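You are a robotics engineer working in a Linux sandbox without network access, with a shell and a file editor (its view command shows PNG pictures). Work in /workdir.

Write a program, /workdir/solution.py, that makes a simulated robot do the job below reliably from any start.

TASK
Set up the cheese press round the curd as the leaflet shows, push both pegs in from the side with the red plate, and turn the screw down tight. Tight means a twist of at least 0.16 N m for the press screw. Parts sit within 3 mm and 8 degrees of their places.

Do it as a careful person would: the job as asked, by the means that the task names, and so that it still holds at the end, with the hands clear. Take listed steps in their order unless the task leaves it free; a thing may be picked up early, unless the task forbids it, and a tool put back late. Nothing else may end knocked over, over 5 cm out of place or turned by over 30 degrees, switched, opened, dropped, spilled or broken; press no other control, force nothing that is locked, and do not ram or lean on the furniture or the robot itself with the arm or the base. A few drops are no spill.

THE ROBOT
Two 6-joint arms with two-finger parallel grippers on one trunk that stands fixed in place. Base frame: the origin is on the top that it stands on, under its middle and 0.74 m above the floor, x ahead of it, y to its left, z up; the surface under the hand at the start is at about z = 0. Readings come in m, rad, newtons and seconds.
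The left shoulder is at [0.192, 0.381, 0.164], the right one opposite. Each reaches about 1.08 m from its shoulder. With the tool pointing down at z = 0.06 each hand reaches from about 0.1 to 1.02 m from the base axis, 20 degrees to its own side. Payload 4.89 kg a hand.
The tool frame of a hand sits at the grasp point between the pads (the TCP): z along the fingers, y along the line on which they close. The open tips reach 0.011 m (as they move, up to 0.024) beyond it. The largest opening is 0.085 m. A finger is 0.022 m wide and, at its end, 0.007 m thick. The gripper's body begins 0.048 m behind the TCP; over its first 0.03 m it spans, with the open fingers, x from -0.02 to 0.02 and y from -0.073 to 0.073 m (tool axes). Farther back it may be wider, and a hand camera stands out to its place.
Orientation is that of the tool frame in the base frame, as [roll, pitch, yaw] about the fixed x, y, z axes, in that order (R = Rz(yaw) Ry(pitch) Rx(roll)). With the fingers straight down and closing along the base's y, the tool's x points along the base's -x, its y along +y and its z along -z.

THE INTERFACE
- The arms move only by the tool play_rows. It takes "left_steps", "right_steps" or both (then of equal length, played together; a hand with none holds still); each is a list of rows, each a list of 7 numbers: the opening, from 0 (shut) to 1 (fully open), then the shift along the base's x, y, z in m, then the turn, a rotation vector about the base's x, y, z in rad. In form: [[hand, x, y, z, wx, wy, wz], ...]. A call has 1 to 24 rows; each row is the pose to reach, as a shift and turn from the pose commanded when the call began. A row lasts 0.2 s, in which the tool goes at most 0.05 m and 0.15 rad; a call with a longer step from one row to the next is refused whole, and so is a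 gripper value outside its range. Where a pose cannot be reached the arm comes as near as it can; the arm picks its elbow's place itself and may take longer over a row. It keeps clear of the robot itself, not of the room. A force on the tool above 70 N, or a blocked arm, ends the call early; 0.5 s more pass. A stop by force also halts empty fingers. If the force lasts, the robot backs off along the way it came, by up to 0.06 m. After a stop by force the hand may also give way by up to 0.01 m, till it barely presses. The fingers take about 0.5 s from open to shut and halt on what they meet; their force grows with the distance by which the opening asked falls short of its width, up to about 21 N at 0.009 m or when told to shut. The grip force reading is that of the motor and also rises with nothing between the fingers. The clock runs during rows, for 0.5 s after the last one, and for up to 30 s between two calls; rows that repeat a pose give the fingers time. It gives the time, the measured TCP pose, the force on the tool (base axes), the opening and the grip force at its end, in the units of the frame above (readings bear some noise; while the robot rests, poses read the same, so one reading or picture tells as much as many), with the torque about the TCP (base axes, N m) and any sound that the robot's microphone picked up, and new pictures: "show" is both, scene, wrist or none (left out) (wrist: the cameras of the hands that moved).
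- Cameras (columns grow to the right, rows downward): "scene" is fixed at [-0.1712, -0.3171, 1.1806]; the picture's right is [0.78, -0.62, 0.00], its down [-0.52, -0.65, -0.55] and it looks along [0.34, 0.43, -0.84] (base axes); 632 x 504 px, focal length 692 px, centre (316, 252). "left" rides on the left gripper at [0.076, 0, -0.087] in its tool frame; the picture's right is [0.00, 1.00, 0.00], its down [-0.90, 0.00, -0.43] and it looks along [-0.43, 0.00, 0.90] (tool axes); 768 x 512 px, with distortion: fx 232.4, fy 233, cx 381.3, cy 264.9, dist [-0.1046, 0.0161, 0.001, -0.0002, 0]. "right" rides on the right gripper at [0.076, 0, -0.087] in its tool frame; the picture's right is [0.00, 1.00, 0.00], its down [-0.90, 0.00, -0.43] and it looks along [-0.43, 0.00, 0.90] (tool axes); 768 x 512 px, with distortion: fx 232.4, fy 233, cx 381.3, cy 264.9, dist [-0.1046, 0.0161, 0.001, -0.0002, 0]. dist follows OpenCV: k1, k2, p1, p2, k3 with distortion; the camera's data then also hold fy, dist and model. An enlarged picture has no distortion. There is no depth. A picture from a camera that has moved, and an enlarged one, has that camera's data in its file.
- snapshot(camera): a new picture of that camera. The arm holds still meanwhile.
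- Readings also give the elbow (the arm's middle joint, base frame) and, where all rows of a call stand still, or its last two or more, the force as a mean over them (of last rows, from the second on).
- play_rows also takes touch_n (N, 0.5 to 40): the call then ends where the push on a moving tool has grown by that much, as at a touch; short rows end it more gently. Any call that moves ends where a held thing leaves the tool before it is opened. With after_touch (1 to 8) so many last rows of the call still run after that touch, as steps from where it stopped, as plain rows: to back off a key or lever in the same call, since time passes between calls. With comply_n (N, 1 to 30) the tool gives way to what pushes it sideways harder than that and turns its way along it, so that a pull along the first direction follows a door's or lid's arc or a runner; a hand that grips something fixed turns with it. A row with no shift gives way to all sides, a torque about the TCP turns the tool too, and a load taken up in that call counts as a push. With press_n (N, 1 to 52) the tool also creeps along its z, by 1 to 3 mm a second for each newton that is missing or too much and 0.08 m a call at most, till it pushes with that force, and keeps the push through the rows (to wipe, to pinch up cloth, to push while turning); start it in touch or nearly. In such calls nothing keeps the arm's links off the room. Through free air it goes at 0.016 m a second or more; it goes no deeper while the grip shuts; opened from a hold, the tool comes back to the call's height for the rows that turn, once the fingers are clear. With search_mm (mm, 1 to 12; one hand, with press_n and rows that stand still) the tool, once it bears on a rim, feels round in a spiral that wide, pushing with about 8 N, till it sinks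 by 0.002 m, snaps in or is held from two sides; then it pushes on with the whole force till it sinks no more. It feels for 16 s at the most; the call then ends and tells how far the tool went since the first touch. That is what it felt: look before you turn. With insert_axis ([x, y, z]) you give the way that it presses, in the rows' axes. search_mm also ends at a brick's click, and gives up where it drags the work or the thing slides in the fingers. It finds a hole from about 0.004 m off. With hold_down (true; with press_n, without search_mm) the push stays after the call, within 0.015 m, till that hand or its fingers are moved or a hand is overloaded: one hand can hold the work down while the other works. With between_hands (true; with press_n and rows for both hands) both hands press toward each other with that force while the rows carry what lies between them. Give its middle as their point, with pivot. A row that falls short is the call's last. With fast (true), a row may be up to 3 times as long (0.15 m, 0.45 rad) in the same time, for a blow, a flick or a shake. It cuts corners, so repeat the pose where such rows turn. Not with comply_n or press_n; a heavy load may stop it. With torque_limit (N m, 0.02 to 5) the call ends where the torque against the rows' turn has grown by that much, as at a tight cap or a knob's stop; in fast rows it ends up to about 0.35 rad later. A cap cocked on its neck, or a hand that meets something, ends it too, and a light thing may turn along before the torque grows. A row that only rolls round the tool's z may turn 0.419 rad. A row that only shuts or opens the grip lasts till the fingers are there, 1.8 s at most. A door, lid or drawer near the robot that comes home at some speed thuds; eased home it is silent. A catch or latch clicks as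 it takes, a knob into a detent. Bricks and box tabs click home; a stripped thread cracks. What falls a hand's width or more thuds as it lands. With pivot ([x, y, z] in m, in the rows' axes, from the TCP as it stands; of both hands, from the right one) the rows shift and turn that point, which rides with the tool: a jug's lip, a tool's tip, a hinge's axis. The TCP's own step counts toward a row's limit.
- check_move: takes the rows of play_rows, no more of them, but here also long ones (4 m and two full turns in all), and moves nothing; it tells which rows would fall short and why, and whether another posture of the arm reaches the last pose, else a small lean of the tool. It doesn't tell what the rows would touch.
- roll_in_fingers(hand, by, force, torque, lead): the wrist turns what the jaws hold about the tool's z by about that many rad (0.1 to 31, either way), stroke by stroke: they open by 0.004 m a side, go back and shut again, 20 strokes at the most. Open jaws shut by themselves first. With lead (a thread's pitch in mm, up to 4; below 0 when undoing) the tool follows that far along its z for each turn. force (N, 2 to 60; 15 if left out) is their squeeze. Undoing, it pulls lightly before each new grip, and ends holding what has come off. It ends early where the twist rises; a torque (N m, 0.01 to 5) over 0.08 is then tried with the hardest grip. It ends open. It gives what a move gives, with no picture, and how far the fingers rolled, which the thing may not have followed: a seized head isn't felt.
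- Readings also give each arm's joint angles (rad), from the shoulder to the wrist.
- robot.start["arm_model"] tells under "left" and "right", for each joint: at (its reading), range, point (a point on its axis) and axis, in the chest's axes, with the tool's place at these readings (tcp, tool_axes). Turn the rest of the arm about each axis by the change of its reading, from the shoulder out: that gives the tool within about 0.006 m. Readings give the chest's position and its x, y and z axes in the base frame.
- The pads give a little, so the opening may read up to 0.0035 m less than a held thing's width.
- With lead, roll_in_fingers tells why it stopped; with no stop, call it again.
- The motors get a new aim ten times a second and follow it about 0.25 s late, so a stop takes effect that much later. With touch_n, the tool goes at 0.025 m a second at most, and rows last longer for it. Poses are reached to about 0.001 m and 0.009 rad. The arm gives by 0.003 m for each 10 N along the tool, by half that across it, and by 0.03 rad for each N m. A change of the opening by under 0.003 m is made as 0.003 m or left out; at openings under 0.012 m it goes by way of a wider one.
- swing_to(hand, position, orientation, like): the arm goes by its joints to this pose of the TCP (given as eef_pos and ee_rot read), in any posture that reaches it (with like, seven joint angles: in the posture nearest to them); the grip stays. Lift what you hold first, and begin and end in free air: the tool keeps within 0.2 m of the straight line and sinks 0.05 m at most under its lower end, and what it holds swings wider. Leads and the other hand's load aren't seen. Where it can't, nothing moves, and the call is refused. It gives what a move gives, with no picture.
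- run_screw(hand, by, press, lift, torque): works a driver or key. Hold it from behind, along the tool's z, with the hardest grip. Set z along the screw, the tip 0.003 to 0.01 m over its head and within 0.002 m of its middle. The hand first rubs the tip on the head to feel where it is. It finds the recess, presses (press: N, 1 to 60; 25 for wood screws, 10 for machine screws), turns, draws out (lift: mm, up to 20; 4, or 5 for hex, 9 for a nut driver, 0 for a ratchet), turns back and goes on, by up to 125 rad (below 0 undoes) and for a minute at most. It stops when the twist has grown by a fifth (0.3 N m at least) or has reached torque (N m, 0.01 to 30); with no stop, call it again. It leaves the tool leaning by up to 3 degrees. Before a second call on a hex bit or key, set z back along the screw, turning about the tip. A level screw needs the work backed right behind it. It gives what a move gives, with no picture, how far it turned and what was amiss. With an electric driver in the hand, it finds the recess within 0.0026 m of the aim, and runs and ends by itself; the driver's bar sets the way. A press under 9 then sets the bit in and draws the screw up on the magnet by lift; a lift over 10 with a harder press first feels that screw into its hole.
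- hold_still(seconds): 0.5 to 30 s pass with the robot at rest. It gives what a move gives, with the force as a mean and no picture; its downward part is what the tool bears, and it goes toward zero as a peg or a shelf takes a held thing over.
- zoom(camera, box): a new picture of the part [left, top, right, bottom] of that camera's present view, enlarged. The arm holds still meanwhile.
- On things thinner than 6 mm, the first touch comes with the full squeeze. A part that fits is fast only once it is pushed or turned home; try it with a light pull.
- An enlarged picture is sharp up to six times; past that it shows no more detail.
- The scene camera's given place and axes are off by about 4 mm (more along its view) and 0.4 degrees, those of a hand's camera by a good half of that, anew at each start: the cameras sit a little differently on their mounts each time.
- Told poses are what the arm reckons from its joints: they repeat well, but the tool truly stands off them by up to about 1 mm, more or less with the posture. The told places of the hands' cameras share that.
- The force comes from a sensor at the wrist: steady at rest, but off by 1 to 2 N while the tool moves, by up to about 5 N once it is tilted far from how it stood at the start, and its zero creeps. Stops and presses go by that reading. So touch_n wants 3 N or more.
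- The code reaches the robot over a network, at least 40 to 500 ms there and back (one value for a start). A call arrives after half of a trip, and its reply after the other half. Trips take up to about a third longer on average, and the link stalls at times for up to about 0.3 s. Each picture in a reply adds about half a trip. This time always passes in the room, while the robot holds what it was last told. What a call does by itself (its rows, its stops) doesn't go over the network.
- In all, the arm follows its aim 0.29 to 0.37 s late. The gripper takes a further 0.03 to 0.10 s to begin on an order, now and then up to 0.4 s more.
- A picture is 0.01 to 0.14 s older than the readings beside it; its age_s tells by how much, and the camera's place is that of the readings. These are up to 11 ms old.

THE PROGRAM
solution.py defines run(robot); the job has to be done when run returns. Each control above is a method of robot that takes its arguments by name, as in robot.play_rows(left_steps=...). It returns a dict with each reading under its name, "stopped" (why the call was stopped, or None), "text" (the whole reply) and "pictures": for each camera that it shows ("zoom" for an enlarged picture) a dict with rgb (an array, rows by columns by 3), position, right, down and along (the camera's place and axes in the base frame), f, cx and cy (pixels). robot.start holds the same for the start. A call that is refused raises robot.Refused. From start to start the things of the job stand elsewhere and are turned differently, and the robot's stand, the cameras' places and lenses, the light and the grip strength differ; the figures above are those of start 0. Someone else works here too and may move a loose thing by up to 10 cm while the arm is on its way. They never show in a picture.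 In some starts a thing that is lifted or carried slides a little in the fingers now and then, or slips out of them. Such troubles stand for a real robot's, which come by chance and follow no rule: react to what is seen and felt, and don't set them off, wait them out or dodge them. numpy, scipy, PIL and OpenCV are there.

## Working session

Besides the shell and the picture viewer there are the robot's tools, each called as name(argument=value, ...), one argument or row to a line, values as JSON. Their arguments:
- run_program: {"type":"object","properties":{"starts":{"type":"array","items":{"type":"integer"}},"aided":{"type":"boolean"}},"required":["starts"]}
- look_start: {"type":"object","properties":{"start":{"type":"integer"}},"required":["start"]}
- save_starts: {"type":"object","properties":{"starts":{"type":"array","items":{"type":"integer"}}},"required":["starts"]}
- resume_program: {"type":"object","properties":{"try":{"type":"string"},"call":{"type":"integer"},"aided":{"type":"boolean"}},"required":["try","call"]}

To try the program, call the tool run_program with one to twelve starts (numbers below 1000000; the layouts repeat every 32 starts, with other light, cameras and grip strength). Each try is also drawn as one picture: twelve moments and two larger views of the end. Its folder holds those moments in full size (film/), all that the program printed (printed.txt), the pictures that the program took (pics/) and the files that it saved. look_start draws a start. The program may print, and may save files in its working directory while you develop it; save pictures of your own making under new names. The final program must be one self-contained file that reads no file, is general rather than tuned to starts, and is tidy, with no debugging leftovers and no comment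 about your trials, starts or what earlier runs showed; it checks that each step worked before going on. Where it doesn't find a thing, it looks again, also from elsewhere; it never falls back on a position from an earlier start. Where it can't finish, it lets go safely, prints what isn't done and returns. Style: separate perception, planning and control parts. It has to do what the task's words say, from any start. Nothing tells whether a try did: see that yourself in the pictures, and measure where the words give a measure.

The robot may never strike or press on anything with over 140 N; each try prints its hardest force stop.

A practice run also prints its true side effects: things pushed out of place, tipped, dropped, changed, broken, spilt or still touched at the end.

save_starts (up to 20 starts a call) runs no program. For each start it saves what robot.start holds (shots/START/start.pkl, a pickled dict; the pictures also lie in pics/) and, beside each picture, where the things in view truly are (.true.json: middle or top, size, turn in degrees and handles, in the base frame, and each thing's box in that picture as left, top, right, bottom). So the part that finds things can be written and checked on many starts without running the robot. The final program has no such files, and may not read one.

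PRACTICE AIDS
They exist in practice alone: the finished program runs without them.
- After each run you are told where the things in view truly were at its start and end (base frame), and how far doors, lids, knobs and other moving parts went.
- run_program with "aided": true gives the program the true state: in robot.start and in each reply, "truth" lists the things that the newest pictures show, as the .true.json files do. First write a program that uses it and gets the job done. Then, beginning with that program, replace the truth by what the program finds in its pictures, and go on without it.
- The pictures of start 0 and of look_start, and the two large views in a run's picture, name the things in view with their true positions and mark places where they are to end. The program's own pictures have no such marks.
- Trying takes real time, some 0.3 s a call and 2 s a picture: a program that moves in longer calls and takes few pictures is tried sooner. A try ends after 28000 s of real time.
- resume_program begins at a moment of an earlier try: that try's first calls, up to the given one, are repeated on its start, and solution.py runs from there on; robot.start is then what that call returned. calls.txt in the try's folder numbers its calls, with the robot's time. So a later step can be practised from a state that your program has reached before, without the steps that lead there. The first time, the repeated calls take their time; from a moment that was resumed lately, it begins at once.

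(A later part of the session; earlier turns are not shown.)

```bash
cd /workdir && cat src/90_main.py
```

```text
# ======================================================================================
# The job
# ======================================================================================

# Errors that perception or planning may run into in a state of the table that they were not made for.
UNFORESEEN = (ArithmeticError, AttributeError, LookupError, StopIteration, TypeError, ValueError, cv2.error)


class Job:
    """Works through the leaflet, always doing what the state of the press calls for next."""

    # The setbacks put up with for each part; a pose that the robot would not take counts for a third.
    PATIENCE = 10

    def __init__(self, rig):
        self.rig, self.scene = rig, rig.scene
        self.transfer, self.failed, self.shoves, self.doubtful = None, [], [], []
        self.setbacks, self.slips, self.pushes, self.calibrations = Counter(), Counter(), Counter(), Counter()
        self.explored = self.tight = False

    def remaining(self):
        """What is still to be done, in words."""
        todo = [f"the {part.kind} is not fitted" for part in self.scene.parts[1:] if not part.fitted]
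        todo += ["a peg is not pushed home" for _ in self.loose_pegs(2.2 * MM)]
        return todo if self.tight else todo + ["the screw is not tight"]

    def loose_pegs(self, gap):
        return [peg for peg in self.scene.of_kind("peg")
                if peg.fitted and all(supports_of(self.scene, "peg", peg.side)) and peg_gap(self.scene, peg) > gap]

    def carry_out(self):
        while self.remaining() or self.doubtful:
            try:
                self.recover()
                self.step()
            except Trouble as trouble:
                self.note(trouble)
            except UNFORESEEN as error:
                where = self.scene.base.middle if self.explored else None
                self.note(Trouble(f"a step could not be worked out: {error!r}", where))

    def count_setback(self, reason, weight=1.0):
        kind = next_kind(self.scene)
        self.setbacks[kind] += weight
        if self.setbacks[kind] > self.PATIENCE * max(KIT.count(kind), 1):
            raise Unfinished(reason)

    def note(self, trouble):
        """Books a trouble. A slip comes by chance, so it tells against a transfer only when it keeps happening."""
        print(f"trouble: {trouble}")
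        self.count_setback(str(trouble), 1 / 3 if isinstance(trouble, OutOfReach) else 1)
        if self.transfer:
            self.slips[self.transfer.thing] += isinstance(trouble, Slipped)
            if self.slips[self.transfer.thing] > 2 or not isinstance(trouble, Slipped):
                self.failed.append(self.transfer)
        if trouble.where is not None and self.explored:
            self.doubtful.append(trouble.where)

    def recover(self):
        """After a trouble: frees the hands, then looks again where there is doubt."""
        transfer, self.transfer = self.transfer, None
        worth_a_retry = transfer and transfer.place.side is not None and sum(t is transfer for t in self.failed) < 2
        for arm in self.rig.arms:
            if transfer or self.doubtful:
                arm.withdraw()
            if arm.load and worth_a_retry and not self.doubtful:
                self.transfer = transfer
                measure_load(arm, [arm.look_at_load()])
                deliver(arm, place_of(self.scene, transfer.thing.kind, transfer.place.side))
                self.transfer = None
            elif arm.load:
                self.doubtful.append(set_aside(arm))
        while self.doubtful:
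            look_again(self.rig, self.doubtful.pop())

    def step(self):
        """Does the next thing: a peg that stands out comes before further parts, and tightening comes last."""
        scene, kind = self.scene, next_kind(self.scene)
        scene.brush = 0.0
        pegs = [peg for peg in self.loose_pegs(1.6 * MM if self.tight else 1.2 * MM) if self.pushes[peg] < 5]
        if any(seat(scene, part) for part in scene.loose() if part.kind == kind):
            return
        if not self.explored:
            explore(self.rig)
            self.explored = True
        elif pegs:
            self.pushes[pegs[0]] += 1
            self.tight &= peg_gap(scene, pegs[0]) < 0.008
            push_home(self.rig, pegs[0])
        elif kind:
            self.fetch(kind)
        elif not self.tight:
            tighten(self.rig)
            self.tight = True
            self.doubtful.append(scene.fitted("beam").middle)
        elif self.remaining():
            raise Unfinished("a peg would not go in further")

    def fetch(self, kind):
        """Makes one transfer towards fitting a part of this kind."""
        for arm in self.rig.arms:
            if not arm.camera.calibrated and self.calibrations[arm] < 2 and arm.can_face(self.scene.base.middle):
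                self.calibrations[arm] += 1
                calibrate(arm)
        if not any(part.kind == kind for part in self.scene.loose()):
            search_table(self.rig, [])
        parts = [part for part in self.scene.loose() if part.kind == kind]
        if not parts:
            raise Unfinished(f"the {kind} was not found")
        self.transfer = transfer = self.plan(kind) or self.plan(kind, 5 * MM) or self.uncorner(parts)
        transfer.arm.other.park(transfer.parking)
        take(transfer.arm, transfer.thing, transfer.grasp, transfer.tool)
        deliver(transfer.arm, transfer.place)
        if kind == "peg" and transfer.thing.fitted:
            check_peg(transfer.arm, transfer.thing)
        if kind == "screw" and transfer.thing.fitted:
            self.doubtful.append(self.scene.fitted("beam").middle)
        self.transfer = None
        if transfer.place.side is None:
            self.count_setback(f"moving things about did not help with the {kind}")

    def plan(self, kind, trim=0.0, brush=0.0):
        self.scene.trim, self.scene.brush = trim, brush
        return plan_step(self.rig, kind, self.failed)

    def uncorner(self, parts):
        """For parts that can't be taken where they lie: shoves one, or gives a transfer that makes room or just gets by."""
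        for part in parts:
            shove = plan_shove(self.rig, part, self.shoves)
            if shove:
                self.shoves.append(shove)
                shove_clear(shove)
                raise Trouble(f"the {part.kind} had to be pushed out of a corner", (shove.start + part.middle) / 2)
        transfers = (plan_elbow_room(self.rig, part, self.failed) for part in parts)
        transfer = next(filter(None, transfers), None) or self.plan(parts[0].kind, 5 * MM, 2 * MM)
        if not transfer:
            where, parts[0].T = parts[0].middle, None
            for arm in self.rig.arms:
                arm.missed.clear()
            raise Trouble(f"no way was found to take the {parts[0].kind} where it lay", where)
        return transfer

    def leave(self):
        """Puts down whatever is still held and takes both hands clear."""
        for arm in self.rig.arms:
            with suppress(Trouble, *UNFORESEEN):
                arm.withdraw()
                if arm.load:
                    set_aside(arm)
        for arm in self.rig.arms:
            with suppress(Trouble, *UNFORESEEN):
                arm.park()


def run(robot):
    job = Job(Rig(robot))
    try:
        job.carry_out()
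    except (Trouble, Unfinished) as reason:
        print(f"giving up: {reason}")
    job.leave()
    print("not done: " + "; ".join(job.remaining()) if job.remaining() else "the press is set up, pegged and tight")
```

```bash
cd /workdir && for r in 068_start389 068_start363 068_start364 067_start357; do echo "== $r"; cat runs/$r/printed.txt | uniq -c; done; cat src/57_shoves.py
```

```text
== 068_start389
      1 trouble: the left arm found no free route
      1 trouble: the left arm stopped short of the peg
      2 trouble: the left arm could not go all the way
      1 trouble: the peg has to be taken another way
      1 trouble: the right arm could not go all the way
      5 trouble: the left arm could not go all the way
      1 trouble: the peg has to be taken another way
      1 trouble: the right arm could not go all the way
      1 trouble: the left arm could not go all the way
      2 trouble: the left arm stopped short of the peg
      1 trouble: the left arm could not go all the way
      3 trouble: the left arm stopped short of the peg
      1 trouble: the left arm could not go all the way
      1 the press is set up, pegged and tight
== 068_start363
      2 trouble: the left arm could not go all the way
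      1 trouble: the left arm stopped short of the peg
      2 trouble: the left arm could not go all the way
      1 trouble: the peg slipped out of the left hand
      1 the press is set up, pegged and tight
== 068_start364
      1 trouble: the right arm stopped short of the follower
      1 trouble: the left arm could not go all the way
      2 trouble: the right arm stopped short of the follower
      3 trouble: the left arm could not go all the way
      1 trouble: the post slipped out of the left hand
      1 the press is set up, pegged and tight
== 067_start357
      1 trouble: the right arm was stopped: stopped in row 5 (right hand): the arm was blocked (forearm on something outside); the commanded pose is now the measured one
      1 trouble: the left arm found no free route
      1 the press is set up, pegged and tight
# ======================================================================================
# Planning: getting a part out of a corner where it can't be gripped
# ======================================================================================

# How far the finger tips stay over the floor, and how far short of the part they come down.
SKIM, RUN_UP = 2 * MM, 8.5 * MM

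# How much it tells against a shove of a long thing that it goes sideways; round ones roll off the fingers.
VEERING = {"peg": 1.0, "screw": 0.3, "post": 0.15, "beam": 0.15}

Shove = namedtuple("Shove", "arm tool parking thing start way")


def gap_between(thing, other):
    return other.body.depth(apply(inverse(other.T) @ thing.T, skin_of(thing.kind)[0][::5])).min()


def lengthwise(scene, thing):
    """The level direction in which a thing slides most surely: along a wall that it lies at, or else along itself."""
    length = unit(thing.T[:3, 0 if thing.kind == "beam" else 2] * [1, 1, 0] + 1e-6 * X)
    walls = [unit(axis * [1, 1, 0]) for other in scene.known([thing]) if other.kind in FOLDS and gap_between(thing, other) < 0.012
             for axis in other.T[:3, :3].T if abs(axis @ length) > 0.9]
    return max(walls, key=lambda wall: abs(wall @ length), default=length)


def shoves_for(scene, thing):
    """Level shifts that would bring a thing out into the open, the best first; at most two in each direction."""
    points = apply(thing.T, skin_of(thing.kind)[0][::5])
    under = np.append(thing.middle[:2], lowest_point(thing.kind, thing.T) - 4 * MM)

    def room(shifts):
        moved = points + np.array(shifts)[:, None]
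        edges = np.minimum(moved[..., 0] + 0.03, scene.left_edge - 0.02 - moved[..., 1])
        return np.min([scene.distance(moved, 0.06, [thing]), edges] + [capsule.depth(moved) for capsule in scene.stand], 0)

    def merit(way):
        return np.minimum(room([way + high * Z for high in (0, 0.06, 0.12)]), 0.06).mean() - 0.03 * np.linalg.norm(way)

    def open_to(way):
        shifts = np.linspace(0 * X, way, 16)
        borne = under[2] < 0.01 or scene.distance(under + shifts[1:], 0.01, [thing]).max() < 4 * MM
        return borne and room(shifts).min() > least and merit(way) > at_present

    along, ways = lengthwise(scene, thing), []
    least, at_present = min(room([0 * X]).min(), 0) - 2 * MM, merit(0 * X)
    for heading in np.radians(np.arange(0, 360, 7.5)):
        lengths = (far * apply(turn(Z, heading), along) for far in (0.015, 0.03, 0.05, 0.075, 0.11, 0.16, 0.22))
        found = sorted(filter(open_to, lengths), key=merit)
        ways += found[-1:] + [way for way in found if np.linalg.norm(way) < 0.7 * np.linalg.norm(found[-1])][-1:]
    return sorted(ways, key=lambda way: VEERING.get(thing.kind, 0) * np.linalg.norm(np.cross(way, along)) - merit(way))


def free_run(tools, ahead, points):
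    """For each pose and point: how far the shut finger tips go till they squarely meet it, if they ever do."""
    half = np.array([0.011, 0.0073, 0.019])
    local = (points - tools[:, None, :3, 3]) @ tools[:, :3, :3] - (finger_reach(0) - half[2]) * Z
    heading = (ahead @ tools[:, :3, :3])[:, None] + 1e-9
    abreast, span = local / heading, (half - 1.5 * MM) / np.abs(heading)
    enter, leave = (abreast - span).max(2), (abreast + span).min(2)
    return np.where(enter < leave, enter, np.inf)


def hand_fits(scene, tools, ignore=()):
    """Which of the poses leave room for the shut hand, wherever the arm may be; the finger tips are tried first."""
    fits, spheres = np.ones(len(tools), bool), hand_spheres(0)
    for group in (spheres[:16], spheres[-6:], spheres[16:-6]):
        centres = group[:, :3] @ tools[fits, :3, :3].transpose(0, 2, 1) + tools[fits, None, :3, 3]
        needed = group[:, 3] + group[:, 4]
        fits[fits] = (np.minimum(scene.distance(centres, needed, ignore), centres[..., 2]) >= needed).all(1)
    return fits


def shoving_poses(scene, thing, way, centred):
    """Poses from which the shut finger tips could push a thing along a way, with a cost for meeting it off its rear end.

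    `centred` chooses those that meet the very middle of that end, or the others."""
    ahead, aside = unit(way), unit(np.cross(Z, way))
    points = apply(thing.T, skin_of(thing.kind)[0])
    rear, floor = points[points @ ahead < (points @ ahead).min() + 4 * MM].mean(0), points[:, 2].min() + SKIM
    rear[2] = np.clip(rear[2], floor + 2.5 * MM, floor + 0.015)
    tips, tools = list(itertools.product((-0.011, 0.011), (-0.0073, 0.0073), [finger_reach(0)])), []
    for yaw, lean, sway in itertools.product((0, 90, 180, 270), (0, -20, -40, 15), (0, -8, 8, -18, 18, -28, 28, -40, 40)):
        R = tipped(sway, ahead) @ tipped(lean, aside) @ frame((0, 0, 0), -Z, ahead) @ tipped(yaw, Z)
        corners = apply(R, tips)
        origin = np.append(rear[:2] - corners[:, :2].mean(0), floor - corners[:, 2].min())
        tools += [shift(origin + offset * MM * aside) @ R for offset in range(-12, 13, 2)]
    tools = np.array(tools)
    met = np.isfinite(free_run(tools, ahead, rear + np.array([0, -2, 2, -4, 4, -6, 6])[:, None] * MM * aside))
    tools, costs = tools[met[:, 0] == centred], 0.8 * np.sum(~met[met[:, 0] == centred], 1)
    run = free_run(tools, ahead, points).min(1)
    live = np.isfinite(run)
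    tools[live, :3, 3] += (run[live, None] - RUN_UP) * ahead
    for part in (0, 1, 0.5):
        live[live] = hand_fits(scene, shift(part * way) @ tools[live], [thing] if part else [])
    best = np.flatnonzero(live)[np.argsort(costs[live], kind="stable")[:250]]
    return tools[best], costs[best]


def best_shove(arm, thing, way, tools, costs):
    """The cost of the best of the poses from which to push a thing along a way, and that pose."""
    beside, backing = arm.mover(0, None, [thing]), np.linspace(0, STANDOFF, 6)
    cost, best = best_tool(arm, tools, [(arm.mover(0, None), slide(tools, -tools[:, :3, 2], backing), 0),
                                        (beside, slide(tools, way, np.linspace(1, 0, 12)), 0),
                                        (beside, slide(shift(way) @ tools, -tools[:, :3, 2], backing), 0)], costs=costs)
    return cost, tools[best]


def plan_shove(rig, thing, tried):
    """A shove of a cornered thing, or None. It differs from those `tried` in vain, and if it can be, frees the thing at once."""
    fallback, ways = None, shoves_for(rig.scene, thing) if np.ptp(thing.corners[:, 2]) < 0.1 else []
    for centred, way in itertools.product((True, False), ways):
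        if any(np.linalg.norm(shove.start - thing.middle) < 5 * MM and angle_between(shove.way, way) < 0.3 for shove in tried):
            continue
        tools, costs = shoving_poses(rig.scene, thing, way, centred)
        chosen = len(tools) and best_hand(rig, lambda arm: best_shove(arm, thing, way, tools, costs))
        if chosen:
            with imagined(thing, shift(way - RUN_UP * unit(way)) @ thing.T), rig.arms_parked(Arm.PARKING):
                frees = can_pick(rig.ready_arms, thing)
            shove = Shove(*chosen, thing, thing.middle, way)
            if frees:
                return shove
            fallback = fallback or shove
    return fallback


def plan_elbow_room(rig, thing, failed):
    """A transfer that takes the nearest loose neighbour away from a cornered thing, or None."""
    def gap_to(part):
        return gap_between(part, thing)

    def taken_away(part):
        return plan_staging(rig.ready_arms, rig.scene, part, lambda: 0.0 if gap_to(part) > 0.11 else np.inf, failed)

    neighbours = [part for part in rig.scene.loose() if part is not thing and gap_to(part) < 0.09]
    with rig.arms_parked(Arm.PARKING):
        return next(filter(None, map(taken_away, sorted(neighbours, key=gap_to))), None)
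```

```bash
cd /workdir && cat src/56_transfers.py; cat src/60_arm.py
```

```text
# ======================================================================================
# Planning: which hand takes which part, and how
# ======================================================================================

STANDOFF, LIFT, HOVER = 0.075, 0.06, 0.02
STROKE = 5 * np.pi / 3

# The cost put on going on from a state that is a step forward, though no single transfer leads from it into the press.
UNPLANNED = 15.0

Transfer = namedtuple("Transfer", "cost arm thing grasp tool place parking")


def slide(poses, directions, distances):
    """For each pose, the poses shifted along its direction by the distances."""
    moved = np.repeat(poses[:, None], len(distances), 1)
    moved[..., :3, 3] += np.asarray(distances)[:, None] * np.reshape(directions, (-1, 1, 3))
    return moved


def best_tool(arm, tools, checks, leeway=0.0, costs=0.0):
    """The cost and index of the best of the tool poses; each check is a mover and the lines it must pass."""
    room = np.where(tools[:, 2, 2] < 0.1, 1.0, -1.0)
    for mover, lines, credit in checks:
        live = room >= 0
        if live.any():
            found = mover.room_on(lines[live], leeway)
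            room[live] = np.minimum(room[live], np.where(found < 0, found, found + credit))
    q = arm.kinematics.solve(tools)
    strain = (0.03 * np.abs(q[:, 5]) + 2 * np.maximum(np.abs(q[:, 5]) - 2.6, 0) + np.maximum(0.7 - q[:, 2], 0)
              + 0.5 * np.minimum(np.abs(q[:, 5] - arm.joints[5]), 0.3))
    crowding = 1.5 * (1 - np.clip(room / 0.012, 0, 1)) ** 2 + (1.5 + len(arm.missed)) * np.maximum(1 - room / SCANT, 0)
    strain += 2.5 * arm.misses_at(tools)
    cost = np.where(room < 0, np.inf, costs + crowding + strain + 0.8 * (1 + tools[:, 2, 2]) + 0.5 * np.abs(tools[:, 2, 1]))
    return cost.min(), int(np.argmin(cost))


def grasp_frame(thing):
    """A thing's pose, less the roll of a round thing that lies on its side."""
    T = thing.T
    return frame(T[:3, 3], T[:3, 2], Z) if thing.kind not in FOLDS and abs(T[2, 2]) < 0.9 else T


def best_pick(arm, thing, grasp):
    """The cost of the best way for an arm to take a thing with a grasp, and the tool's pose for it."""
    tools = grasp_frame(thing) @ symmetries(thing.kind) @ grasp.T
    tools = tools[(tools[:, 2, 2] < -0.35) & (np.abs(tools[:, 2, 1]) < 0.4) & (arm.misses_at(tools, 6 * MM) < 2)]
    if not len(tools):
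        return np.inf, None
    cost, best = best_tool(arm, tools, [
        (arm.mover(grasp.gap, None, [thing]), slide(tools, -tools[:, :3, 2], np.linspace(0, STANDOFF, 7)), 0),
        (arm.mover(grasp.width, None, [thing]), tools[:, None], 0),
        (arm.mover(grasp.width, Load(thing, inverse(grasp.T))), slide(tools, Z, np.linspace(LIFT, 0.025, 4)), 0.004)])
    return cost, tools[best]


def released_gap(kind, width):
    return min(width + 2 * FITS[kind].play * MM, FULL_GAP)


def best_place(arm, load, width, place):
    """The cost of the best way to bring a load to its place, and the place with the part turned to suit.

    A load that is already in the hand never sits quite as planned, and so gets some leeway."""
    turns = symmetries(load.thing.kind)
    tools = place.T @ turns @ inverse(load.T)
    opened = arm.mover(released_gap(load.thing.kind, width), None, [load.thing])
    cost, best = best_tool(arm, tools, [
        (opened, slide(tools, -tools[:, :3, 2], np.linspace(0, STANDOFF, 6)), 0),
        (arm.mover(width, None, [load.thing]), slide(tools, -place.way, np.linspace(0, place.entry, 5)), 0),
        (arm.mover(width, load), slide(tools, -place.way, [place.entry + HOVER]), 0.004)], 2.5 * MM * (load is arm.load))
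    return cost, place._replace(T=place.T @ turns[best])


def plan_transfer(arms, things, places, failed=()):
    """The best way of taking one of the things to one of the places, or None; `failed` ones cost more."""
    best = None
    for grasp in grasps_for(things[0].kind):
        if best and grasp.cost > best.cost - 0.6:
            break
        for arm, thing in itertools.product(arms, things):
            cost, tool = best_pick(arm, thing, grasp)
            cost += grasp.cost + sum(0.4 + 0.8 * (t.grasp.T is grasp.T) + 0.8 * np.allclose(t.parking, arm.other.planned_parking)
                                     for t in failed if t.arm is arm and t.thing is thing)
            for place in places:
                if cost < (best.cost if best else np.inf):
                    far = distance(tool, place.T) + np.linalg.norm(place.T[:2, 3] - arm.kinematics.base[:2])
                    total = cost + 0.3 * far + best_place(arm, Load(thing, inverse(grasp.T)), grasp.width, place)[0]
                    if total < (best.cost if best else np.inf):
                        best = Transfer(total, arm, thing, grasp, tool, place, arm.other.planned_parking)
    return best


@contextmanager
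def imagined(thing, T):
    """Within this, a thing is taken to be somewhere else, or nowhere."""
    true, thing.T = thing.T, T
    try:
        yield
    finally:
        thing.T = true


def uprightness(thing):
    return abs(thing.T[2, 2]) if thing.kind in REVERSIBLE else thing.T[2, 2]


def can_pick(arms, thing):
    return any(np.isfinite(best_pick(arm, thing, grasp)[0]) for grasp in grasps_for(thing.kind) for arm in arms)


def plan_staging(arms, scene, thing, sequel, failed):
    """A transfer of a thing to a spot on the table, or None. Its cost includes `sequel()`, that of going on from there."""
    if can_pick(arms, thing):
        for spot in table_places(scene, thing, (thing.middle + scene.base.middle) / 2):
            transfer = plan_transfer(arms, [thing], [spot], failed)
            if transfer:
                with imagined(thing, spot.T):
                    cost = transfer.cost + sequel()
                if np.isfinite(cost):
                    return transfer._replace(cost=cost)
    return None


def plan_step(rig, kind, failed):
    """The next transfer towards fitting a part of this kind: into the press, to a handier spot, or of what is in its way."""
    scene, arms = rig.scene, rig.ready_arms
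    loose = scene.loose()
    things, places = [part for part in loose if part.kind == kind], open_places(scene, kind)

    def direct():
        return plan_transfer(arms, things, places, failed)

    def direct_cost():
        transfer = direct()
        return transfer.cost if transfer else np.inf

    def staged():
        def restaged(thing):
            def outlook():
                return min(direct_cost(), UNPLANNED if uprightness(thing) > righted else np.inf)

            righted = uprightness(thing) + 0.25
            return plan_staging(arms, scene, thing, outlook, failed)

        return next(filter(None, map(restaged, things)), None)

    def cleared():
        def outlook():
            return min(direct_cost(), UNPLANNED) if any(can_pick(arms, thing) for thing in things) else np.inf

        def gap_to(blocker):
            return min(np.linalg.norm(blocker.middle - thing.middle) for thing in things + [scene.base])

        as_it_is = outlook()
        for blocker in sorted((part for part in loose if part not in things), key=gap_to)[:5]:
            with imagined(blocker, None):
                blocks = outlook() < as_it_is - 2
            transfer = blocks and plan_staging(arms, scene, blocker, outlook, failed)
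            if transfer:
                return transfer
        return None

    options = []
    for extra, least, plan in ((0.0, 1.0, direct), (1.5, 3.0, staged), (2.5, 5.0, cleared)):
        for further, pans in ((0.0, Arm.PARKING), (2.5, Arm.PARKING_FAR_OUT)):
            if things and all(cost > extra + further + least for cost, _ in options):
                with rig.arms_parked(pans):
                    transfer = plan()
                options += [(transfer.cost + extra + further, transfer)] if transfer else []
    return min(options, key=lambda option: option[0])[1] if options else None


def best_hand(rig, plan):
    """The arm for which `plan(arm)`, a cost and a tool pose, comes out best, with that pose and the other arm's parking."""
    for pans in (Arm.PARKING, Arm.PARKING_FAR_OUT):
        with rig.arms_parked(pans):
            options = [(*plan(arm), arm, arm.other.planned_parking) for arm in rig.ready_arms]
        cost, tool, arm, parking = min(options, key=lambda option: option[0] + 0.5 * distance(option[1], option[2].tool))
        if np.isfinite(cost):
            return arm, tool, parking
    return None


def best_push(arm, peg, way):
    """The cost of the best pose in which the shut finger tips meet the head of a peg that is home, and that pose."""
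    head = apply(place_of(arm.rig.scene, "peg", peg.side).T, PEG_LENGTH * Z) - 2 * MM * Z
    tools = []
    for tilt, side in itertools.product(np.radians([15, 35, 0, 55]), (1, -1)):
        R = frame((0, 0, 0), np.sin(tilt) * way - np.cos(tilt) * Z, -side * way)
        tools.append(shift(head - apply(R, [-side * 0.011, 0, finger_reach(0)])) @ R)
    tools, mover = np.array(tools), arm.mover(0, None, [peg])
    behind = shift(-(FITS["peg"].slack + 6) * MM * way) @ tools
    cost, best = best_tool(arm, tools, [(mover, slide(tools, -way, np.linspace(0, 0.03, 4)), 0),
                                        (mover, slide(behind, -tools[:, :3, 2], np.linspace(0, STANDOFF, 5)), 0)])
    return cost, tools[best]


def knob_pose(screw, orientation):
    """The tool's pose, turned as given, in which the pads lie beside the screw's knob."""
    return pose(orientation[:3, :3], apply(screw.T, (SCREW_KNOB + 0.009) * Z))


def best_knob_grip(arm, screw, gap):
    """The cost of turning the screw's knob from above with this arm, and the tool's pose at the start of a stroke."""
    tools = knob_pose(screw, TOOL_DOWN) @ symmetries("screw")
    roll = np.nan_to_num(arm.kinematics.solve(tools)[:, 5] * arm.kinematics.mirror[1], nan=np.pi)
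    room = arm.mover(gap, None, [screw]).room_on(slide(tools, Z, np.linspace(-0.01, STANDOFF, 6)))
    free = np.sum((room >= 0) & (np.abs(roll) < STROKE / 2 + 0.14)) > 20
    return 0.0 if free else np.inf, tools[np.argmin(np.abs(roll + STROKE / 2))]
# ======================================================================================
# Control: the arms
# ======================================================================================


class Trouble(Exception):
    """A step did not go as planned; `where` is the spot that wants a new look."""

    def __init__(self, what, where=None):
        super().__init__(what)
        self.where = where


class OutOfReach(Trouble):
    """The robot would not take an arm where it was asked to go."""


class Slipped(Trouble):
    """A part has left the hand."""


class Unfinished(Exception):
    """The job can't be brought to its end."""


class Arm:
    """One arm with its gripper and camera. `aim` is the pose that its last command leads to."""

    # Angles of the first joint that take the arm out of the other one's way, the best first.
    PARKING = (-1.0, -1.3, -0.7, -0.4, -0.1, 0.2, 0.6)
    PARKING_FAR_OUT = (-2.15, -1.9, -1.6, -1.3, 0.3, 0.6)

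    def __init__(self, rig, name):
        self.rig, self.name = rig, name
        self.kinematics = Kinematics(rig.state["arm_model"][name], rig.state["chest position"])
        self.camera = Camera(rig.state["pictures"][name])
        self.aim, self.opening = self.tool, FULL_GAP
        self.load, self.first_hold, self.first_gap = None, None, None
        self.planned_parking, self.missed = None, []

    def reading(self, what):
        return np.array(self.rig.state[f"{self.name}_{what}"], float)

    @property
    def tool(self):
        return pose(Rotation.from_euler("xyz", self.reading("ee_rot")).as_matrix(), self.reading("eef_pos"))

    @property
    def joints(self):
        limits = self.kinematics.limits
        return np.clip(self.reading("joint angles")[Kinematics.JOINTS], limits[:, 0] + 1e-3, limits[:, 1] - 1e-3)

    @property
    def gap(self):
        return float(self.reading("finger_gap"))

    @property
    def load_astray(self):
        """Whether the fingers have shut further on their load, which must then have slid a long way in them."""
        return self.first_gap - self.gap > (8 if self.load.thing.kind == "screw" else 3) * MM

    @property
    def other(self):
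        return next(arm for arm in self.rig.arms if arm is not self)

    def capsules(self, q=None):
        """The links and the hand's bulk as capsules."""
        q = self.joints if q is None else q
        T = self.kinematics.forward(q)
        hand = [((0, 0, -0.15), (0, 0, -0.1), 0.043), ((0, -0.045, -0.07), (0, 0.045, -0.07), 0.03),
                ((0, -0.04, -0.01), (0, 0.04, -0.01), 0.03), ((-0.04, 0, -0.1), (0.085, 0, -0.1), 0.028)]
        rods = arm_capsules(self.kinematics, q) + [(apply(T, a), apply(T, b), r) for a, b, r in hand]
        return [Capsule(*rod, OTHER_BERTH) for rod in rods]

    def mover(self, gap, load, ignore=()):
        """This arm in the scene, with the other one where it stands or is about to be parked."""
        return Mover(self.rig.scene, self.kinematics, gap, load, ignore, self.other.capsules(self.other.planned_parking))

    def play(self, poses, **options):
        """One call through these poses; gives why it stopped, or None."""
        rows = [[min(max(self.opening / FULL_GAP, 0.0), 1.0), *(T[:3, 3] - self.aim[:3, 3]), *rotvec_between(self.aim, T)]
                for T in poses]
        settles = len(poses) > 1 and poses[-1] is poses[-2] and distance(self.aim, poses[-1]) > 1.5 * MM
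        stopped = self.rig.call("play_rows", **{f"{self.name}_steps": np.array(rows).tolist()}, **options)["stopped"]
        if not stopped and not close_to(self.tool, poses[-1], 0.012, 0.1):
            stopped = "fell short"
        self.aim = self.tool if stopped else blend(poses[-1], self.tool, 0.6 * settles)
        return stopped

    def follow(self, legs, speed=1.0, **options):
        """Goes along legs of closely spaced poses, pausing at their ends; tells whether a touch ended it."""
        rows, last = [], self.aim
        for leg in legs:
            poses = [T for A, B in zip([last] + list(leg), leg) for T in line(A, B, 0.005 * speed, 0.02 * speed)]
            for T, after in zip(poses, poses[1:]):
                if (distance(last, after) > 0.044 * speed
                        or np.linalg.norm(rotvec_between(last, after)) > 0.135 * min(2 * speed, 1)):
                    rows.append(T)
                    last = T
            last = poses[-1]
            rows += [last, last]
        while rows:
            count = next(n for n in range(min(len(rows), 24), 0, -1)
                         if all(np.linalg.norm(rotvec_between(self.aim, T)) < 2.8 for T in rows[:n]))
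            way, rows = [self.aim] + rows[:count], rows[count:]
            stopped = self.play(way[1:], **options)
            unsteady = stopped and "left the tool" in stopped
            if unsteady:
                self.grip(self.opening)
            if self.load and self.is_empty():
                raise self.lost()
            if stopped and "as much as was asked" in stopped:
                return True
            if unsteady:
                raise Trouble(f"the {self.name} hand's grip was unsteady")
            if stopped:
                where = self.tool[:3, 3]
                self.retrace(way)
                if stopped == "fell short":
                    raise OutOfReach(f"the {self.name} arm could not go all the way")
                raise Trouble(f"the {self.name} arm was stopped: {stopped}", where)
        return False

    def retrace(self, way):
        """Goes a few centimetres back along a way on which the arm was stopped."""
        way = way[:1] + [T for A, B in zip(way, way[1:]) for T in line(A, B, 0.01, 0.05)]
        reached = int(np.argmin([distance(T, self.aim) + 0.1 * np.linalg.norm(rotvec_between(T, self.aim)) for T in way]))
        back = way[max(reached - 5, 0):reached + 1][::-1]
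        self.play((line(self.aim, back[0], 0.02, 0.1) + back[1:])[:24])

    def go(self, T, speed=1.0, **options):
        return self.follow([[T]], speed, **options)

    def sight_load(self, views):
        """The load as it shows in views taken where the hand is now, or None."""
        holds = [self.first_hold] + [self.load.T] * (not close_to(self.load.T, self.first_hold, 3 * MM, 0.05))
        sighting = fit_held(self.load.thing.kind, [self.tool @ T for T in holds], self.tool, self.gap, views,
                            self.rig.scene.scenery())
        return sighting if max(sighting.score, sighting.support - 0.3) > 0.4 else None

    def is_empty(self):
        """Whether the fingers have shut on nothing or, left ajar for a soft load, neither feel it nor are seen with it."""
        return self.gap < 2 * MM or self.reading("grasp_force") < 0.45 and not self.sight_load([self.look_at_load()])

    def lost(self):
        """Notes that the load has left the hand."""
        thing, where = self.load.thing, apply(self.tool @ self.load.T, self.load.thing.body.middle)
        thing.held, self.load = False, None
        return Slipped(f"the {thing.kind} slipped out of the {self.name} hand", where)

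    def grip(self, opening):
        """Sets the opening and waits for the fingers; a soft thing that gives way may end a call early."""
        self.opening = opening
        for _ in range(6):
            if not self.play([self.aim] * 3):
                break

    def route_to(self, T):
        q, mover = self.kinematics.solve(T), self.mover(self.gap, self.load)
        return mover.route(self.joints, q) if mover.room(q)[0] > -2 * MM else None

    def travel(self, T, speed=1.0):
        """Goes to a pose by a free route; tells whether it got there."""
        legs = self.route_to(T)
        if legs is not None:
            legs = [list(self.kinematics.chain(leg)["tool"][1:]) for leg in legs] or [[T]]
            legs[-1][-1] = T
            with suppress(OutOfReach):
                if self.load and not self.load_astray and len(legs) > 1:
                    self.follow(legs[:-1], speed)
                    legs = legs[-1:]
                    if self.load_astray:
                        raise Trouble(f"the {self.load.thing.kind} has shifted in the hand")
                self.follow(legs, speed)
                return True
        return False

    def move_to(self, T, speed=1.0):
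        if not self.travel(T, speed):
            raise OutOfReach(f"the {self.name} arm found no free route")

    @contextmanager
    def heading_for(self, T):
        """If within this the arm does not get where it should, the pose is noted as one to avoid."""
        try:
            yield
        except OutOfReach:
            self.missed.append(T)
            raise

    def misses_at(self, tools, within=0.015):
        """For each pose, how often the arm has failed to get to one much like it."""
        return sum(np.linalg.norm((tools - missed) * [0.1, 0.1, 0.1, 1], axis=(1, 2)) < within for missed in self.missed)

    def withdraw(self):
        """Backs the hand out of a tight spot, the way that gains most room without touching anything."""
        ways = [Z, -self.aim[:3, 2]] + ([(self.aim @ self.load.T)[:3, 2]] if self.load and self.load.thing.kind == "peg" else [])
        lines = slide(np.array([self.aim] * len(ways)), np.array(ways), np.linspace(0, STANDOFF, 11))
        rooms = self.mover(self.gap, self.load).room(self.kinematics.solve(lines.reshape(-1, 4, 4))).reshape(len(ways), -1)
        merit = np.where(np.cumprod(rooms > min(rooms[0, 0], 0) - 2.5 * MM, 1), np.minimum(rooms, 0.02), -1.0)
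        merit += 0.05 * np.minimum(rooms.min(1, keepdims=True), 0)
        way, step = np.unravel_index(np.argmax(merit), merit.shape)
        if step:
            with suppress(OutOfReach):
                self.go(lines[way, step], 0.12, touch_n=10)

    def raised_at(self, pans):
        """A raised posture at the first of these pans that the arm can swing to, or None: a post may bar its shoulder."""
        mover = Mover(self.rig.scene, self.kinematics, self.gap, self.load)
        for pan, (far, high) in itertools.product(pans, ((0.33, 0.42), (0.2, 0.45))):
            q = self.kinematics.from_polar(np.array([[pan, far, high, 0, 0, 0]]))[0]
            if mover.room(q)[0] > SCANT and mover.route(self.joints, q, (SCANT,), thorough=False) is not None:
                return q
        return None

    def can_face(self, spot):
        x, y, _ = (spot - self.kinematics.base) * self.kinematics.mirror
        return self.raised_at([np.arctan2(y, x) - 0.2]) is not None

    def parking(self, pans=PARKING):
        """The best posture out of the way that this arm can get to."""
        q = self.raised_at(pans)
        return self.joints if q is None else q

    def park(self, q=None):
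        """Makes way for the other arm; tells whether it could."""
        q = self.parking() if q is None else q
        return np.abs(q - self.joints).max() < 0.03 or self.travel(self.kinematics.forward(q))

    def view(self, picture):
        screens = [(capsule, np.eye(4)) for capsule in self.rig.scene.stand]
        for arm in self.rig.arms:
            capsules = arm.capsules()
            screens += [(capsule, np.eye(4)) for capsule in (capsules[:4] if arm is self else capsules[:8] + capsules[10:])]
            screens.append((gripper_body(round(arm.gap / MM)), arm.tool))
        return View(picture, self.camera, self.tool @ CAMERA_MOUNT, {arm.name: arm.tool for arm in self.rig.arms}, screens)

    def look(self, points=None, margin=0.008):
        """A view from the hand's camera: enlarged round the points, or else of all that lies clear of the fingers."""
        if points is not None:
            points = np.vstack([points + s * margin * axis for axis in np.eye(3) for s in (-1, 1)])
            points = apply(inverse(self.tool @ CAMERA_MOUNT), points)
        picture = self.rig.robot.zoom(camera=self.name, box=self.camera.box_round(points))["pictures"]["zoom"]
        if points is None:
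            self.camera.learn_table(picture["rgb"])
        return self.view(picture)

    def look_at_load(self):
        return self.look(apply(self.tool @ self.load.T, skin_of(self.load.thing.kind)[0][::7]), 0.012)


class Rig:
    """The robot: its latest readings, both arms and the scene before it."""

    def __init__(self, robot):
        self.robot, self.state = robot, dict(robot.start)
        self.arms = [Arm(self, name) for name in ("left", "right")]
        self.scene = Scene([arm.kinematics.base for arm in self.arms])

    @property
    def ready_arms(self):
        """The arms whose cameras are calibrated, if there are any."""
        return [arm for arm in self.arms if arm.camera.calibrated] or self.arms

    def call(self, control, **arguments):
        try:
            reply = getattr(self.robot, control)(**arguments)
        except self.robot.Refused as refusal:
            raise Trouble(f"a move was refused: {refusal}") from refusal
        self.state.update(reply)
        return reply

    @contextmanager
    def arms_parked(self, pans):
        """Within this, each arm is planned as if the other one had made way."""
        for arm, q in [(arm, arm.parking(pans)) for arm in self.arms]:
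            arm.planned_parking = q
        try:
            yield
        finally:
            for arm in self.arms:
                arm.planned_parking = None
```

```bash
cd /workdir && cat dev/replay.py | head -70; cat dev/spy.py | head -80; ls -d runs/*/ | sed 's/_start.*//' | uniq -c | tail -40; cat src/55_places.py
```

```text
# load a spied run: R=Run('024_start7'); R.at(n) -> (rig, view) for the look made at call n
exec(open('/workdir/dev/offline.py').read())
import glob, json
class Run:
    def __init__(self,name):
        self.dir='/workdir/runs/'+name; self.looks=[]
        with open(self.dir+'/looks.pkl','rb') as f:
            while True:
                try: self.looks.append(pickle.load(f))
                except EOFError: break
        pics=sorted(glob.glob(self.dir+'/pics/*_zoom.png'),key=lambda p:int(os.path.basename(p).split('_')[0]))[2*(int(name[:3])<29):]
        for l,p in zip(self.looks,pics): l['pic']=p
        self.by={l['n']:l for l in self.looks}
        s=int(name.split('start')[1].split('_')[0]); self.rig=Rig(FakeRobot(s if s<20 else 0)); self.cks=sorted(glob.glob(self.dir+'/ck*.pkl'))
    def restore(self,ck):
        rig=self.rig; S=rig.scene; things=S.parts+S.bystanders; S.left_edge=ck['edge']; rig.state.update(ck['state'])
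        for t,v in zip(things,ck['things']): t.T,t.held,t.fitted,t.side=v
        for a,c in zip(rig.arms,ck['arms']):
            a.camera.correction=c['corr']; a.camera.calibrated=c.get('cal',True); a.aim=c['aim']; a.opening=c['opening']; a.camera.samples=[np.tile(c['table'],(5,1))]
            a.load=c['load'] and Load(things[c['load'][0]],c['load'][1])
        if ck.get('heights') is not None: S.set_clutter(ck["heights"], [])
        return rig
    def ck(self,n): return self.restore(pickle.load(open(f'{self.dir}/ck{n:04d}.pkl','rb')))
    def view(self,n):
        l=self.by[n]; self.restore(l); self.arm=arm=next(a for a in self.rig.arms if a.name==l['arm']); K=l['lens']
        self.truth=l['truth']
        v=arm.view(dict(rgb=cv2.imread(l['pic'])[...,::-1],f=K[0,0],cx=K[0,2]+0.5,cy=K[1,2]+0.5)); v.tints; return v
    def views(self,*ns): return [self.view(n) for n in ns]
    def between(self,a,b): return [n for n in self.by if a<=n<=b]
    def err(self,kind,T):
        c=[np.array(t['centre'])-apply(T,BODIES[kind].middle) for t in self.truth if ALL.get(t['name'])==kind]
        return np.round(-min(c,key=np.linalg.norm)*1000,1) if c else None
mm=lambda v: np.round(np.asarray(v)*1000,1)
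# ---- development logging (never part of the final program)
import pickle, sys, time, traceback
exec(open('/workdir/dev/devkit.py').read())
SPY = dict(n=0, truth=[], rig=None, looks=[], quiet=0)
RESUME = globals().get('RESUME')
def log(*a, **k):
    rig = SPY['rig']
    with open('log.txt', 'a') as f: print(f"[{SPY['n']} {rig.state['clock'] if rig else 0:.0f}s c{time.process_time():.0f}]", *a, file=f, **k)
class Counted:
    def __init__(self, robot): self.__dict__.update(robot=robot, Refused=robot.Refused, start=robot.start)
    def __getattr__(self, name):
        f = getattr(self.robot, name)
        def g(**kw):
            SPY['n'] += 1; r = f(**kw)
            if r.get('truth'):
                SPY['truth'] = r['truth']
                for t in r['truth']:
                    if t['name'] in ('cheese press base', 'pressure block', 'mould hoop', 'whey dish') and SPY.get(t['name']) != t['centre'] and t['centre'][2] < 0.118:
                        old, SPY[t['name']] = SPY.get(t['name']), t['centre']
                        if old and np.linalg.norm(np.subtract(old, t['centre'])) < 0.004: log('  TRUE MOVE', t['name'], old, t['centre'])
            if r.get('stopped') and 'as much as' not in r['stopped']: log('  STOP', name, r['stopped'][:150])
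            if name == 'play_rows' and 'short' in r['text']: log('  TEXT', r['text'][max(r['text'].index('short') - 30, 0):][:130].replace('\n', ' '))
            for k in r:
                if 'sound' in k or 'heard' in k: log('  SOUND', r[k])
            return r
        return g
def snap(rig):
    S = rig.scene; things = S.parts + S.bystanders
    return dict(state={k: v for k, v in rig.state.items() if k not in ('pictures', 'truth')}, edge=S.left_edge,
                things=[(t.T, t.held, t.fitted, t.side) for t in things],
                arms=[dict(cal=a.camera.calibrated, corr=a.camera.correction, aim=a.aim, opening=a.opening, table=np.median(np.vstack(a.camera.samples), 0),
                           load=a.load and (things.index(a.load.thing), a.load.T)) for a in rig.arms])
def restore(rig, ck):
    S = rig.scene; things = S.parts + S.bystanders; S.left_edge = ck['edge']
    for t, v in zip(things, ck['things']): t.T, t.held, t.fitted, t.side = v
    for a, c in zip(rig.arms, ck['arms']):
        a.camera.correction = c['corr']; a.camera.calibrated = c.get('cal', True); a.aim = c['aim']; a.opening = c['opening']; a.camera.samples = [np.tile(c['table'], (50000, 1))]
        a.load = c['load'] and Load(things[c['load'][0]], c['load'][1])
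    if ck.get('heights') is not None: S.set_clutter(ck["heights"], [])
def err(kind, T):
    c = [np.array(t['centre']) - apply(T, BODIES[kind].middle) for t in SPY['truth'] if ALL.get(t['name']) == kind]
    return 'e' + str(np.round(-min(c, key=np.linalg.norm) * 1000, 1)) if c else ''
def hook(owner, name, before=None, after=None):
    f = owner[name] if isinstance(owner, dict) else getattr(owner, name)
    def g(*a, **k):
        x = before(*a, **k) if before else None
        r = f(*a, **k)
        if after: after(r, x, *a, **k)
        return r
    owner.__setitem__(name, g) if isinstance(owner, dict) else setattr(owner, name, g)
G = globals(); mm = lambda v: np.round(np.asarray(v) * 1000, 1)
def _look(v, x, arm, *a, **k):
    if a and a[0] is not None and not SPY['quiet'] and v.shows(v.project(a[0])).mean() < 0.95: log(f'    look covers {v.shows(v.project(a[0])).mean():.2f} f{v.lens[0,0]:.0f}')
    SPY['looks'].append(dict(n=SPY['n'], arm=arm.name, lens=v.lens, truth=SPY['truth'], **snap(arm.rig)))
    with open('looks.pkl', 'ab') as f: pickle.dump(SPY['looks'][-1], f)
hook(Arm, 'look', after=_look)
def _refit(r, T0, S, t, views, *a, **k):
    if not SPY['quiet'] or r < 0.7: log(f'    refit {t.kind} {r:.2f} v{len(views)} d{mm(t.middle - apply(T0, t.body.middle))} r{mm(np.linalg.norm(rotvec_between(T0, t.T))):.0f}', err(t.kind, t.T))
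hook(Scene, 'refit', lambda S, t, *a, **k: t.T, _refit)
def _held(r, x, kind, T, tool, *a):
    T = T[0]; m = BODIES[kind].middle; log(f'    held {kind} {r.score:.2f} d{mm((apply(r.T, m) - apply(T, m)) @ tool[:3, :3])} r{np.round(rotvec_between(T, r.T) @ tool[:3, :3] * 1000)}', err(kind, r.T))
hook(G, 'fit_held', after=_held)
def _found(r, x, *a, **k):
    if r or not SPY['quiet']: log('    found', *[f'{s.kind} {s.score:.2f} {np.round(apply(s.T, BODIES[s.kind].middle)[:2], 2)}' for s in r], sep=' | ')
hook(G, 'find_things', after=_found)
def quiet(d): SPY['quiet'] += d
for name in ('explore', 'look_again'): hook(G, name, lambda *a: quiet(1), lambda *a: quiet(-1))
for name in ('look_again', 'search_table', 'set_aside', 'push_home', 'tighten'):
    hook(G, name, lambda *a, name=name: log('--', name, np.round(a[1], 3) if name == 'look_again' else ''))
for name in ('relocate', 'relocate_press'): hook(Scene, name, after=lambda r, x, *a, name=name, **k: log('   ', name, r))
hook(Scene, 'calibrate', after=lambda r, x, S, cam, name, views: log('  calibrate', name, r, len(views), mm(cam.correction[:3, 3]), mm(rotvec_between(np.eye(4), cam.correction))))
hook(G, 'red_plate_seen', after=lambda r, x, *a: log(f'  red {r:.2f}'))
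hook(G, 'plan_step', after=lambda P, x, rig, kind, failed: log('==', kind, P and f'{P.thing.kind} {P.arm.name} cost {P.cost:.2f} g{P.grasp.cost:.2f} w{P.grasp.width*1000:.0f}/{P.grasp.gap*1000:.0f} tilt {np.degrees(np.arccos(-P.tool[2,2].clip(-1,1))):.0f} side {P.place.side} at {np.round(P.thing.middle,3)} park {P.parking[0]:.1f}'))
def _go(r, x, arm, T, *a, **k):
    if 'touch_n' in k and (r or k['touch_n'] < 10): log(f"    go touch {k['touch_n']} -> {r} off{mm(arm.tool[:3, 3] - T[:3, 3])} F{arm.reading('force')} gap {arm.gap*1000:.1f}")
hook(Arm, 'go', after=_go)
hook(Arm, 'grip', after=lambda r, x, arm, o: o in (0, CURD_GAP) and log(f"    grip gap {arm.gap*1000:.1f} f{arm.reading('grasp_force')}"))
hook(Arm, 'play', after=lambda r, x, arm, poses, **k: (r == 'fell short' and log('  SHORT', mm(arm.tool[:3, 3] - poses[-1][:3, 3]), np.round(arm.joints, 2)),
     SPY.get('wind') and (r or abs(arm.reading('moment')[2]) > 0.07) and log(f"    wind q{arm.joints[5]:.2f} m{arm.reading('moment')[2]:.2f} gap {arm.gap*1000:.1f}")))
hook(G, 'wind', lambda *a: SPY.update(wind=1), lambda *a: SPY.update(wind=0))
      1 runs/030
      1 runs/031
      6 runs/032
      1 runs/033
      1 runs/034
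      8 runs/035
      8 runs/036
      1 runs/037
      8 runs/038
      6 runs/039
      8 runs/040
      8 runs/041
      1 runs/042
      1 runs/043
      1 runs/044
      8 runs/045
      1 runs/046
      1 runs/047
      8 runs/048
      1 runs/049
      1 runs/050
      1 runs/051
      6 runs/052
      8 runs/053
      8 runs/054
      8 runs/055
      2 runs/056
      1 runs/057
      8 runs/058
      1 runs/059
      1 runs/060
      1 runs/061
      1 runs/062
      8 runs/063
      8 runs/064
      2 runs/065
      4 runs/066
      8 runs/067
      8 runs/068
      8 runs/069
# ======================================================================================
# Planning: where the parts belong
# ======================================================================================

Place = namedtuple("Place", "T way entry side")
Place.__doc__ = "A part's goal pose, and the way it moves into it and from how far; `side` is None for a spot on the table."

Fit = namedtuple("Fit", "entry play inside slack across pushes")
Fit.__doc__ = """How a part goes in, in millimetres: its travel, the room for opening the fingers, how far short of home it is
well inside its seat, and how far short and to the side it may seem to sit in the end; then the pushes to try, in newtons."""

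FITS = {"dish": Fit(10, 3.7, 2, 2, 1.6, (4,)), "drainer": Fit(10, 1.7, 2, 2, 2.5, (4, 7)),
        "curd": Fit(18, 4, 3, 3, 1.6, ()), "hoop": Fit(41, 4, 9.5, 2, 2.5, (4, 7)),
        "follower": Fit(21, 4, 10.5, 2.5, 2.5, (4,)), "block": Fit(17, 4, 6.5, 2.5, 2.5, (4, 7)),
        "post": Fit(29, 8, 14.4, 2, 3.5, (4, 9, 16)), "beam": Fit(53, 6, 25, 2, 3.5, (4, 8, 14)),
        "peg": Fit(42, 4, 22, 22, 3.5, (5,)), "screw": Fit(50, 4, 24, 24, 4, (4, 8))}

# For each part on the press's axis: the part that centres it, and its height over that part in millimetres.
STACK = {"dish": ("base", 36), "drainer": ("dish", 3.8), "curd": ("drainer", 5), "hoop": ("drainer", 5),
         "follower": ("hoop", 36), "block": ("follower", 21.3), "screw": ("beam", -16.3)}

# So much of a part's play is used to bring it nearer to the base's axis, lest small offsets add up in the stack.
INWARD = 0.5 * MM


def supports_of(scene, kind, side):
    """The parts besides the base that settle where a part has to go."""
    if kind == "peg":
        return [scene.fitted("post", side), scene.fitted("beam")]
    return [] if kind in ("dish", "post", "beam") else [scene.fitted(STACK[kind][0])]


def place_of(scene, kind, side=0):
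    """Where a part belongs in the press as it stands."""
    base, supports, way = scene.base.T, supports_of(scene, kind, side), -Z
    if kind == "post":
        T = base @ shift(side * POST_SPAN, 0, BASE_TOP - POST_FOOT)
    elif kind == "beam":
        T = base @ shift((BASE_TOP - POST_FOOT + POST_SHOULDER) * Z)
    elif kind == "peg":
        post, beam = supports
        hole, way = apply(post.T, POST_HOLE * Z), unit(beam.T[:3, 1] * [1, 1, 0])
        to_beam_side = (apply(beam.T, [side * POST_SPAN, -BEAM_SIDE, 0]) - hole) @ way
        T = frame(hole + (to_beam_side + PEG_SHAFT) * way, -way, base[:3, 0])
    else:
        centre = apply(supports[0].T if supports else base, STACK[kind][1] * MM * Z)
        inward = (base[:3, 3] - centre) * [1, 1, 0] * (kind != "screw")
        T = frame(centre + inward * min(0.5, INWARD / (np.linalg.norm(inward) + 1e-9)), Z, base[:3, 0])
    return Place(T, way, FITS[kind].entry * MM, side)


def turned_like(place, kind, T):
    """A place in which the part is turned as much like the pose T as its symmetry allows."""
    P = max(place.T @ symmetries(kind), key=lambda P: np.sum(P[:3, :3] * T[:3, :3]))
    return place._replace(T=P if kind in FOLDS else frame(P[:3, 3], P[:3, 2], T[:3, 0]))


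def open_places(scene, kind):
    return [place_of(scene, kind, side) for side in ((-1, 1) if KIT.count(kind) > 1 else (0,)) if not scene.fitted(kind, side)]


def next_kind(scene):
    """The kind of part that the leaflet calls for next, or None once all are in."""
    return next((kind for kind in KIT[1:] if not all(part.fitted for part in scene.of_kind(kind))), None)


def misfit(kind, T, place):
    """How a part at the pose T stands off a place: short of home along the way in, across that way, and in angle."""
    middle = BODIES[kind].middle
    offset = apply(place.T, middle) - apply(T, middle)
    short = offset @ place.way
    axes = (2, 0) if kind in FOLDS else (2,)
    angle = max(angle_between(T[:3, a] * (np.sign(T[:3, a] @ place.T[:3, a]) if a == 0 or kind in REVERSIBLE else 1),
                              place.T[:3, a]) for a in axes)
    return short, np.linalg.norm(offset - short * place.way), angle


def seat(scene, part):
    """Books a part as fitted if it sits in one of its open places; tells whether it does."""
    kind = part.kind
    for place in open_places(scene, kind):
        short, across, angle = misfit(kind, part.T, place)
        if (-(0.014 if kind == "screw" else 6 * MM) < short < (FITS[kind].slack + 0.5) * MM
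                and across < FITS[kind].across * MM and angle < np.radians(6)):
            if kind not in ("peg", "screw"):
                aside = (part.middle - apply(place.T, part.body.middle)) * [1, 1, 0]
                part.T = shift(aside * (kind in STACK)) @ place.T
            part.fitted, part.side = True, place.side
            return True
    return False


def landings(scene, kind, place):
    """Poses in which a part may come to rest when it slips out over its place: more or less in, askew, or toppled."""
    middle, lean = apply(place.T, BODIES[kind].middle), 0.012 / BODIES[kind].radius
    sides = [apply(turn(Z, k * np.pi / 3), X) for k in range(6)]
    askew = [shift(far * side) @ turn_about(middle, tilt * np.cross(side, Z)) @ place.T
             for side, far, tilt in itertools.product(sides, (0.006, 0.014), (-lean, 0, lean))]
    toppled = [shift(*(middle + aside)[:2], middle[2] - 0.02) @ turn(Z, yaw) @ rest
               for rest in (rests_of(kind)[1:] if kind in STACK else ())
               for aside in [0 * X] + [0.02 * side for side in sides]
               for yaw in np.arange(6 if abs(rest[2, 2]) < 0.99 else 1) * 1.1]
    part_way = [shift(-back * place.way) @ place.T for back in np.arange(0, place.entry, 0.008)]
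    return part_way if kind == "peg" else part_way + [scene.lowered(kind, T) for T in askew + toppled]


def table_poses(kind):
    """The poses in which a part may be let go on the table; from a tilted one, follower and beam sink upright."""
    rests = rests_of(kind)
    if kind in ("follower", "beam"):
        return [rests[0], set_down(kind, tipped(42)), rests[1]]
    return rests[1:2] if kind in ("peg", "screw") else rests


def table_places(scene, thing, near):
    """Places on the bare table where a thing could be set down, the roomiest and nearest first."""
    spots = np.array(list(itertools.product(np.arange(0.1, 0.52, 0.02), np.arange(-0.5, scene.left_edge - 0.08, 0.02), [0.01])))
    room = np.min([scene.distance(spots, 0.25, [thing])] + [capsule.depth(spots) - 0.03 for capsule in scene.stand], 0)
    merit = np.minimum(room, thing.body.radius + 0.06) - 0.1 * np.linalg.norm(spots - near * [1, 1, 0], axis=1)
    merit -= np.maximum(0.29 - np.min([np.linalg.norm((spots - base)[:, :2], axis=1) for base in scene.bases], 0), 0)
    for _ in range(6):
        spot = spots[np.argmax(merit)]
        merit[np.linalg.norm(spots - spot, axis=1) < 0.09] = -1
        for rest in table_poses(thing.kind):
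            for yaw in np.arange(1 if abs(rest[2, 2]) > 0.99 and thing.kind not in FOLDS else 8) * 3 * np.pi / 4:
                T = shift(*spot[:2], 0) @ turn(Z, yaw) @ rest
                if scene.distance(apply(T, skin_of(thing.kind)[0][::5]), 0.03, [thing]).min() > 0.015:
                    yield Place(T, -Z, 0.008, None)
```

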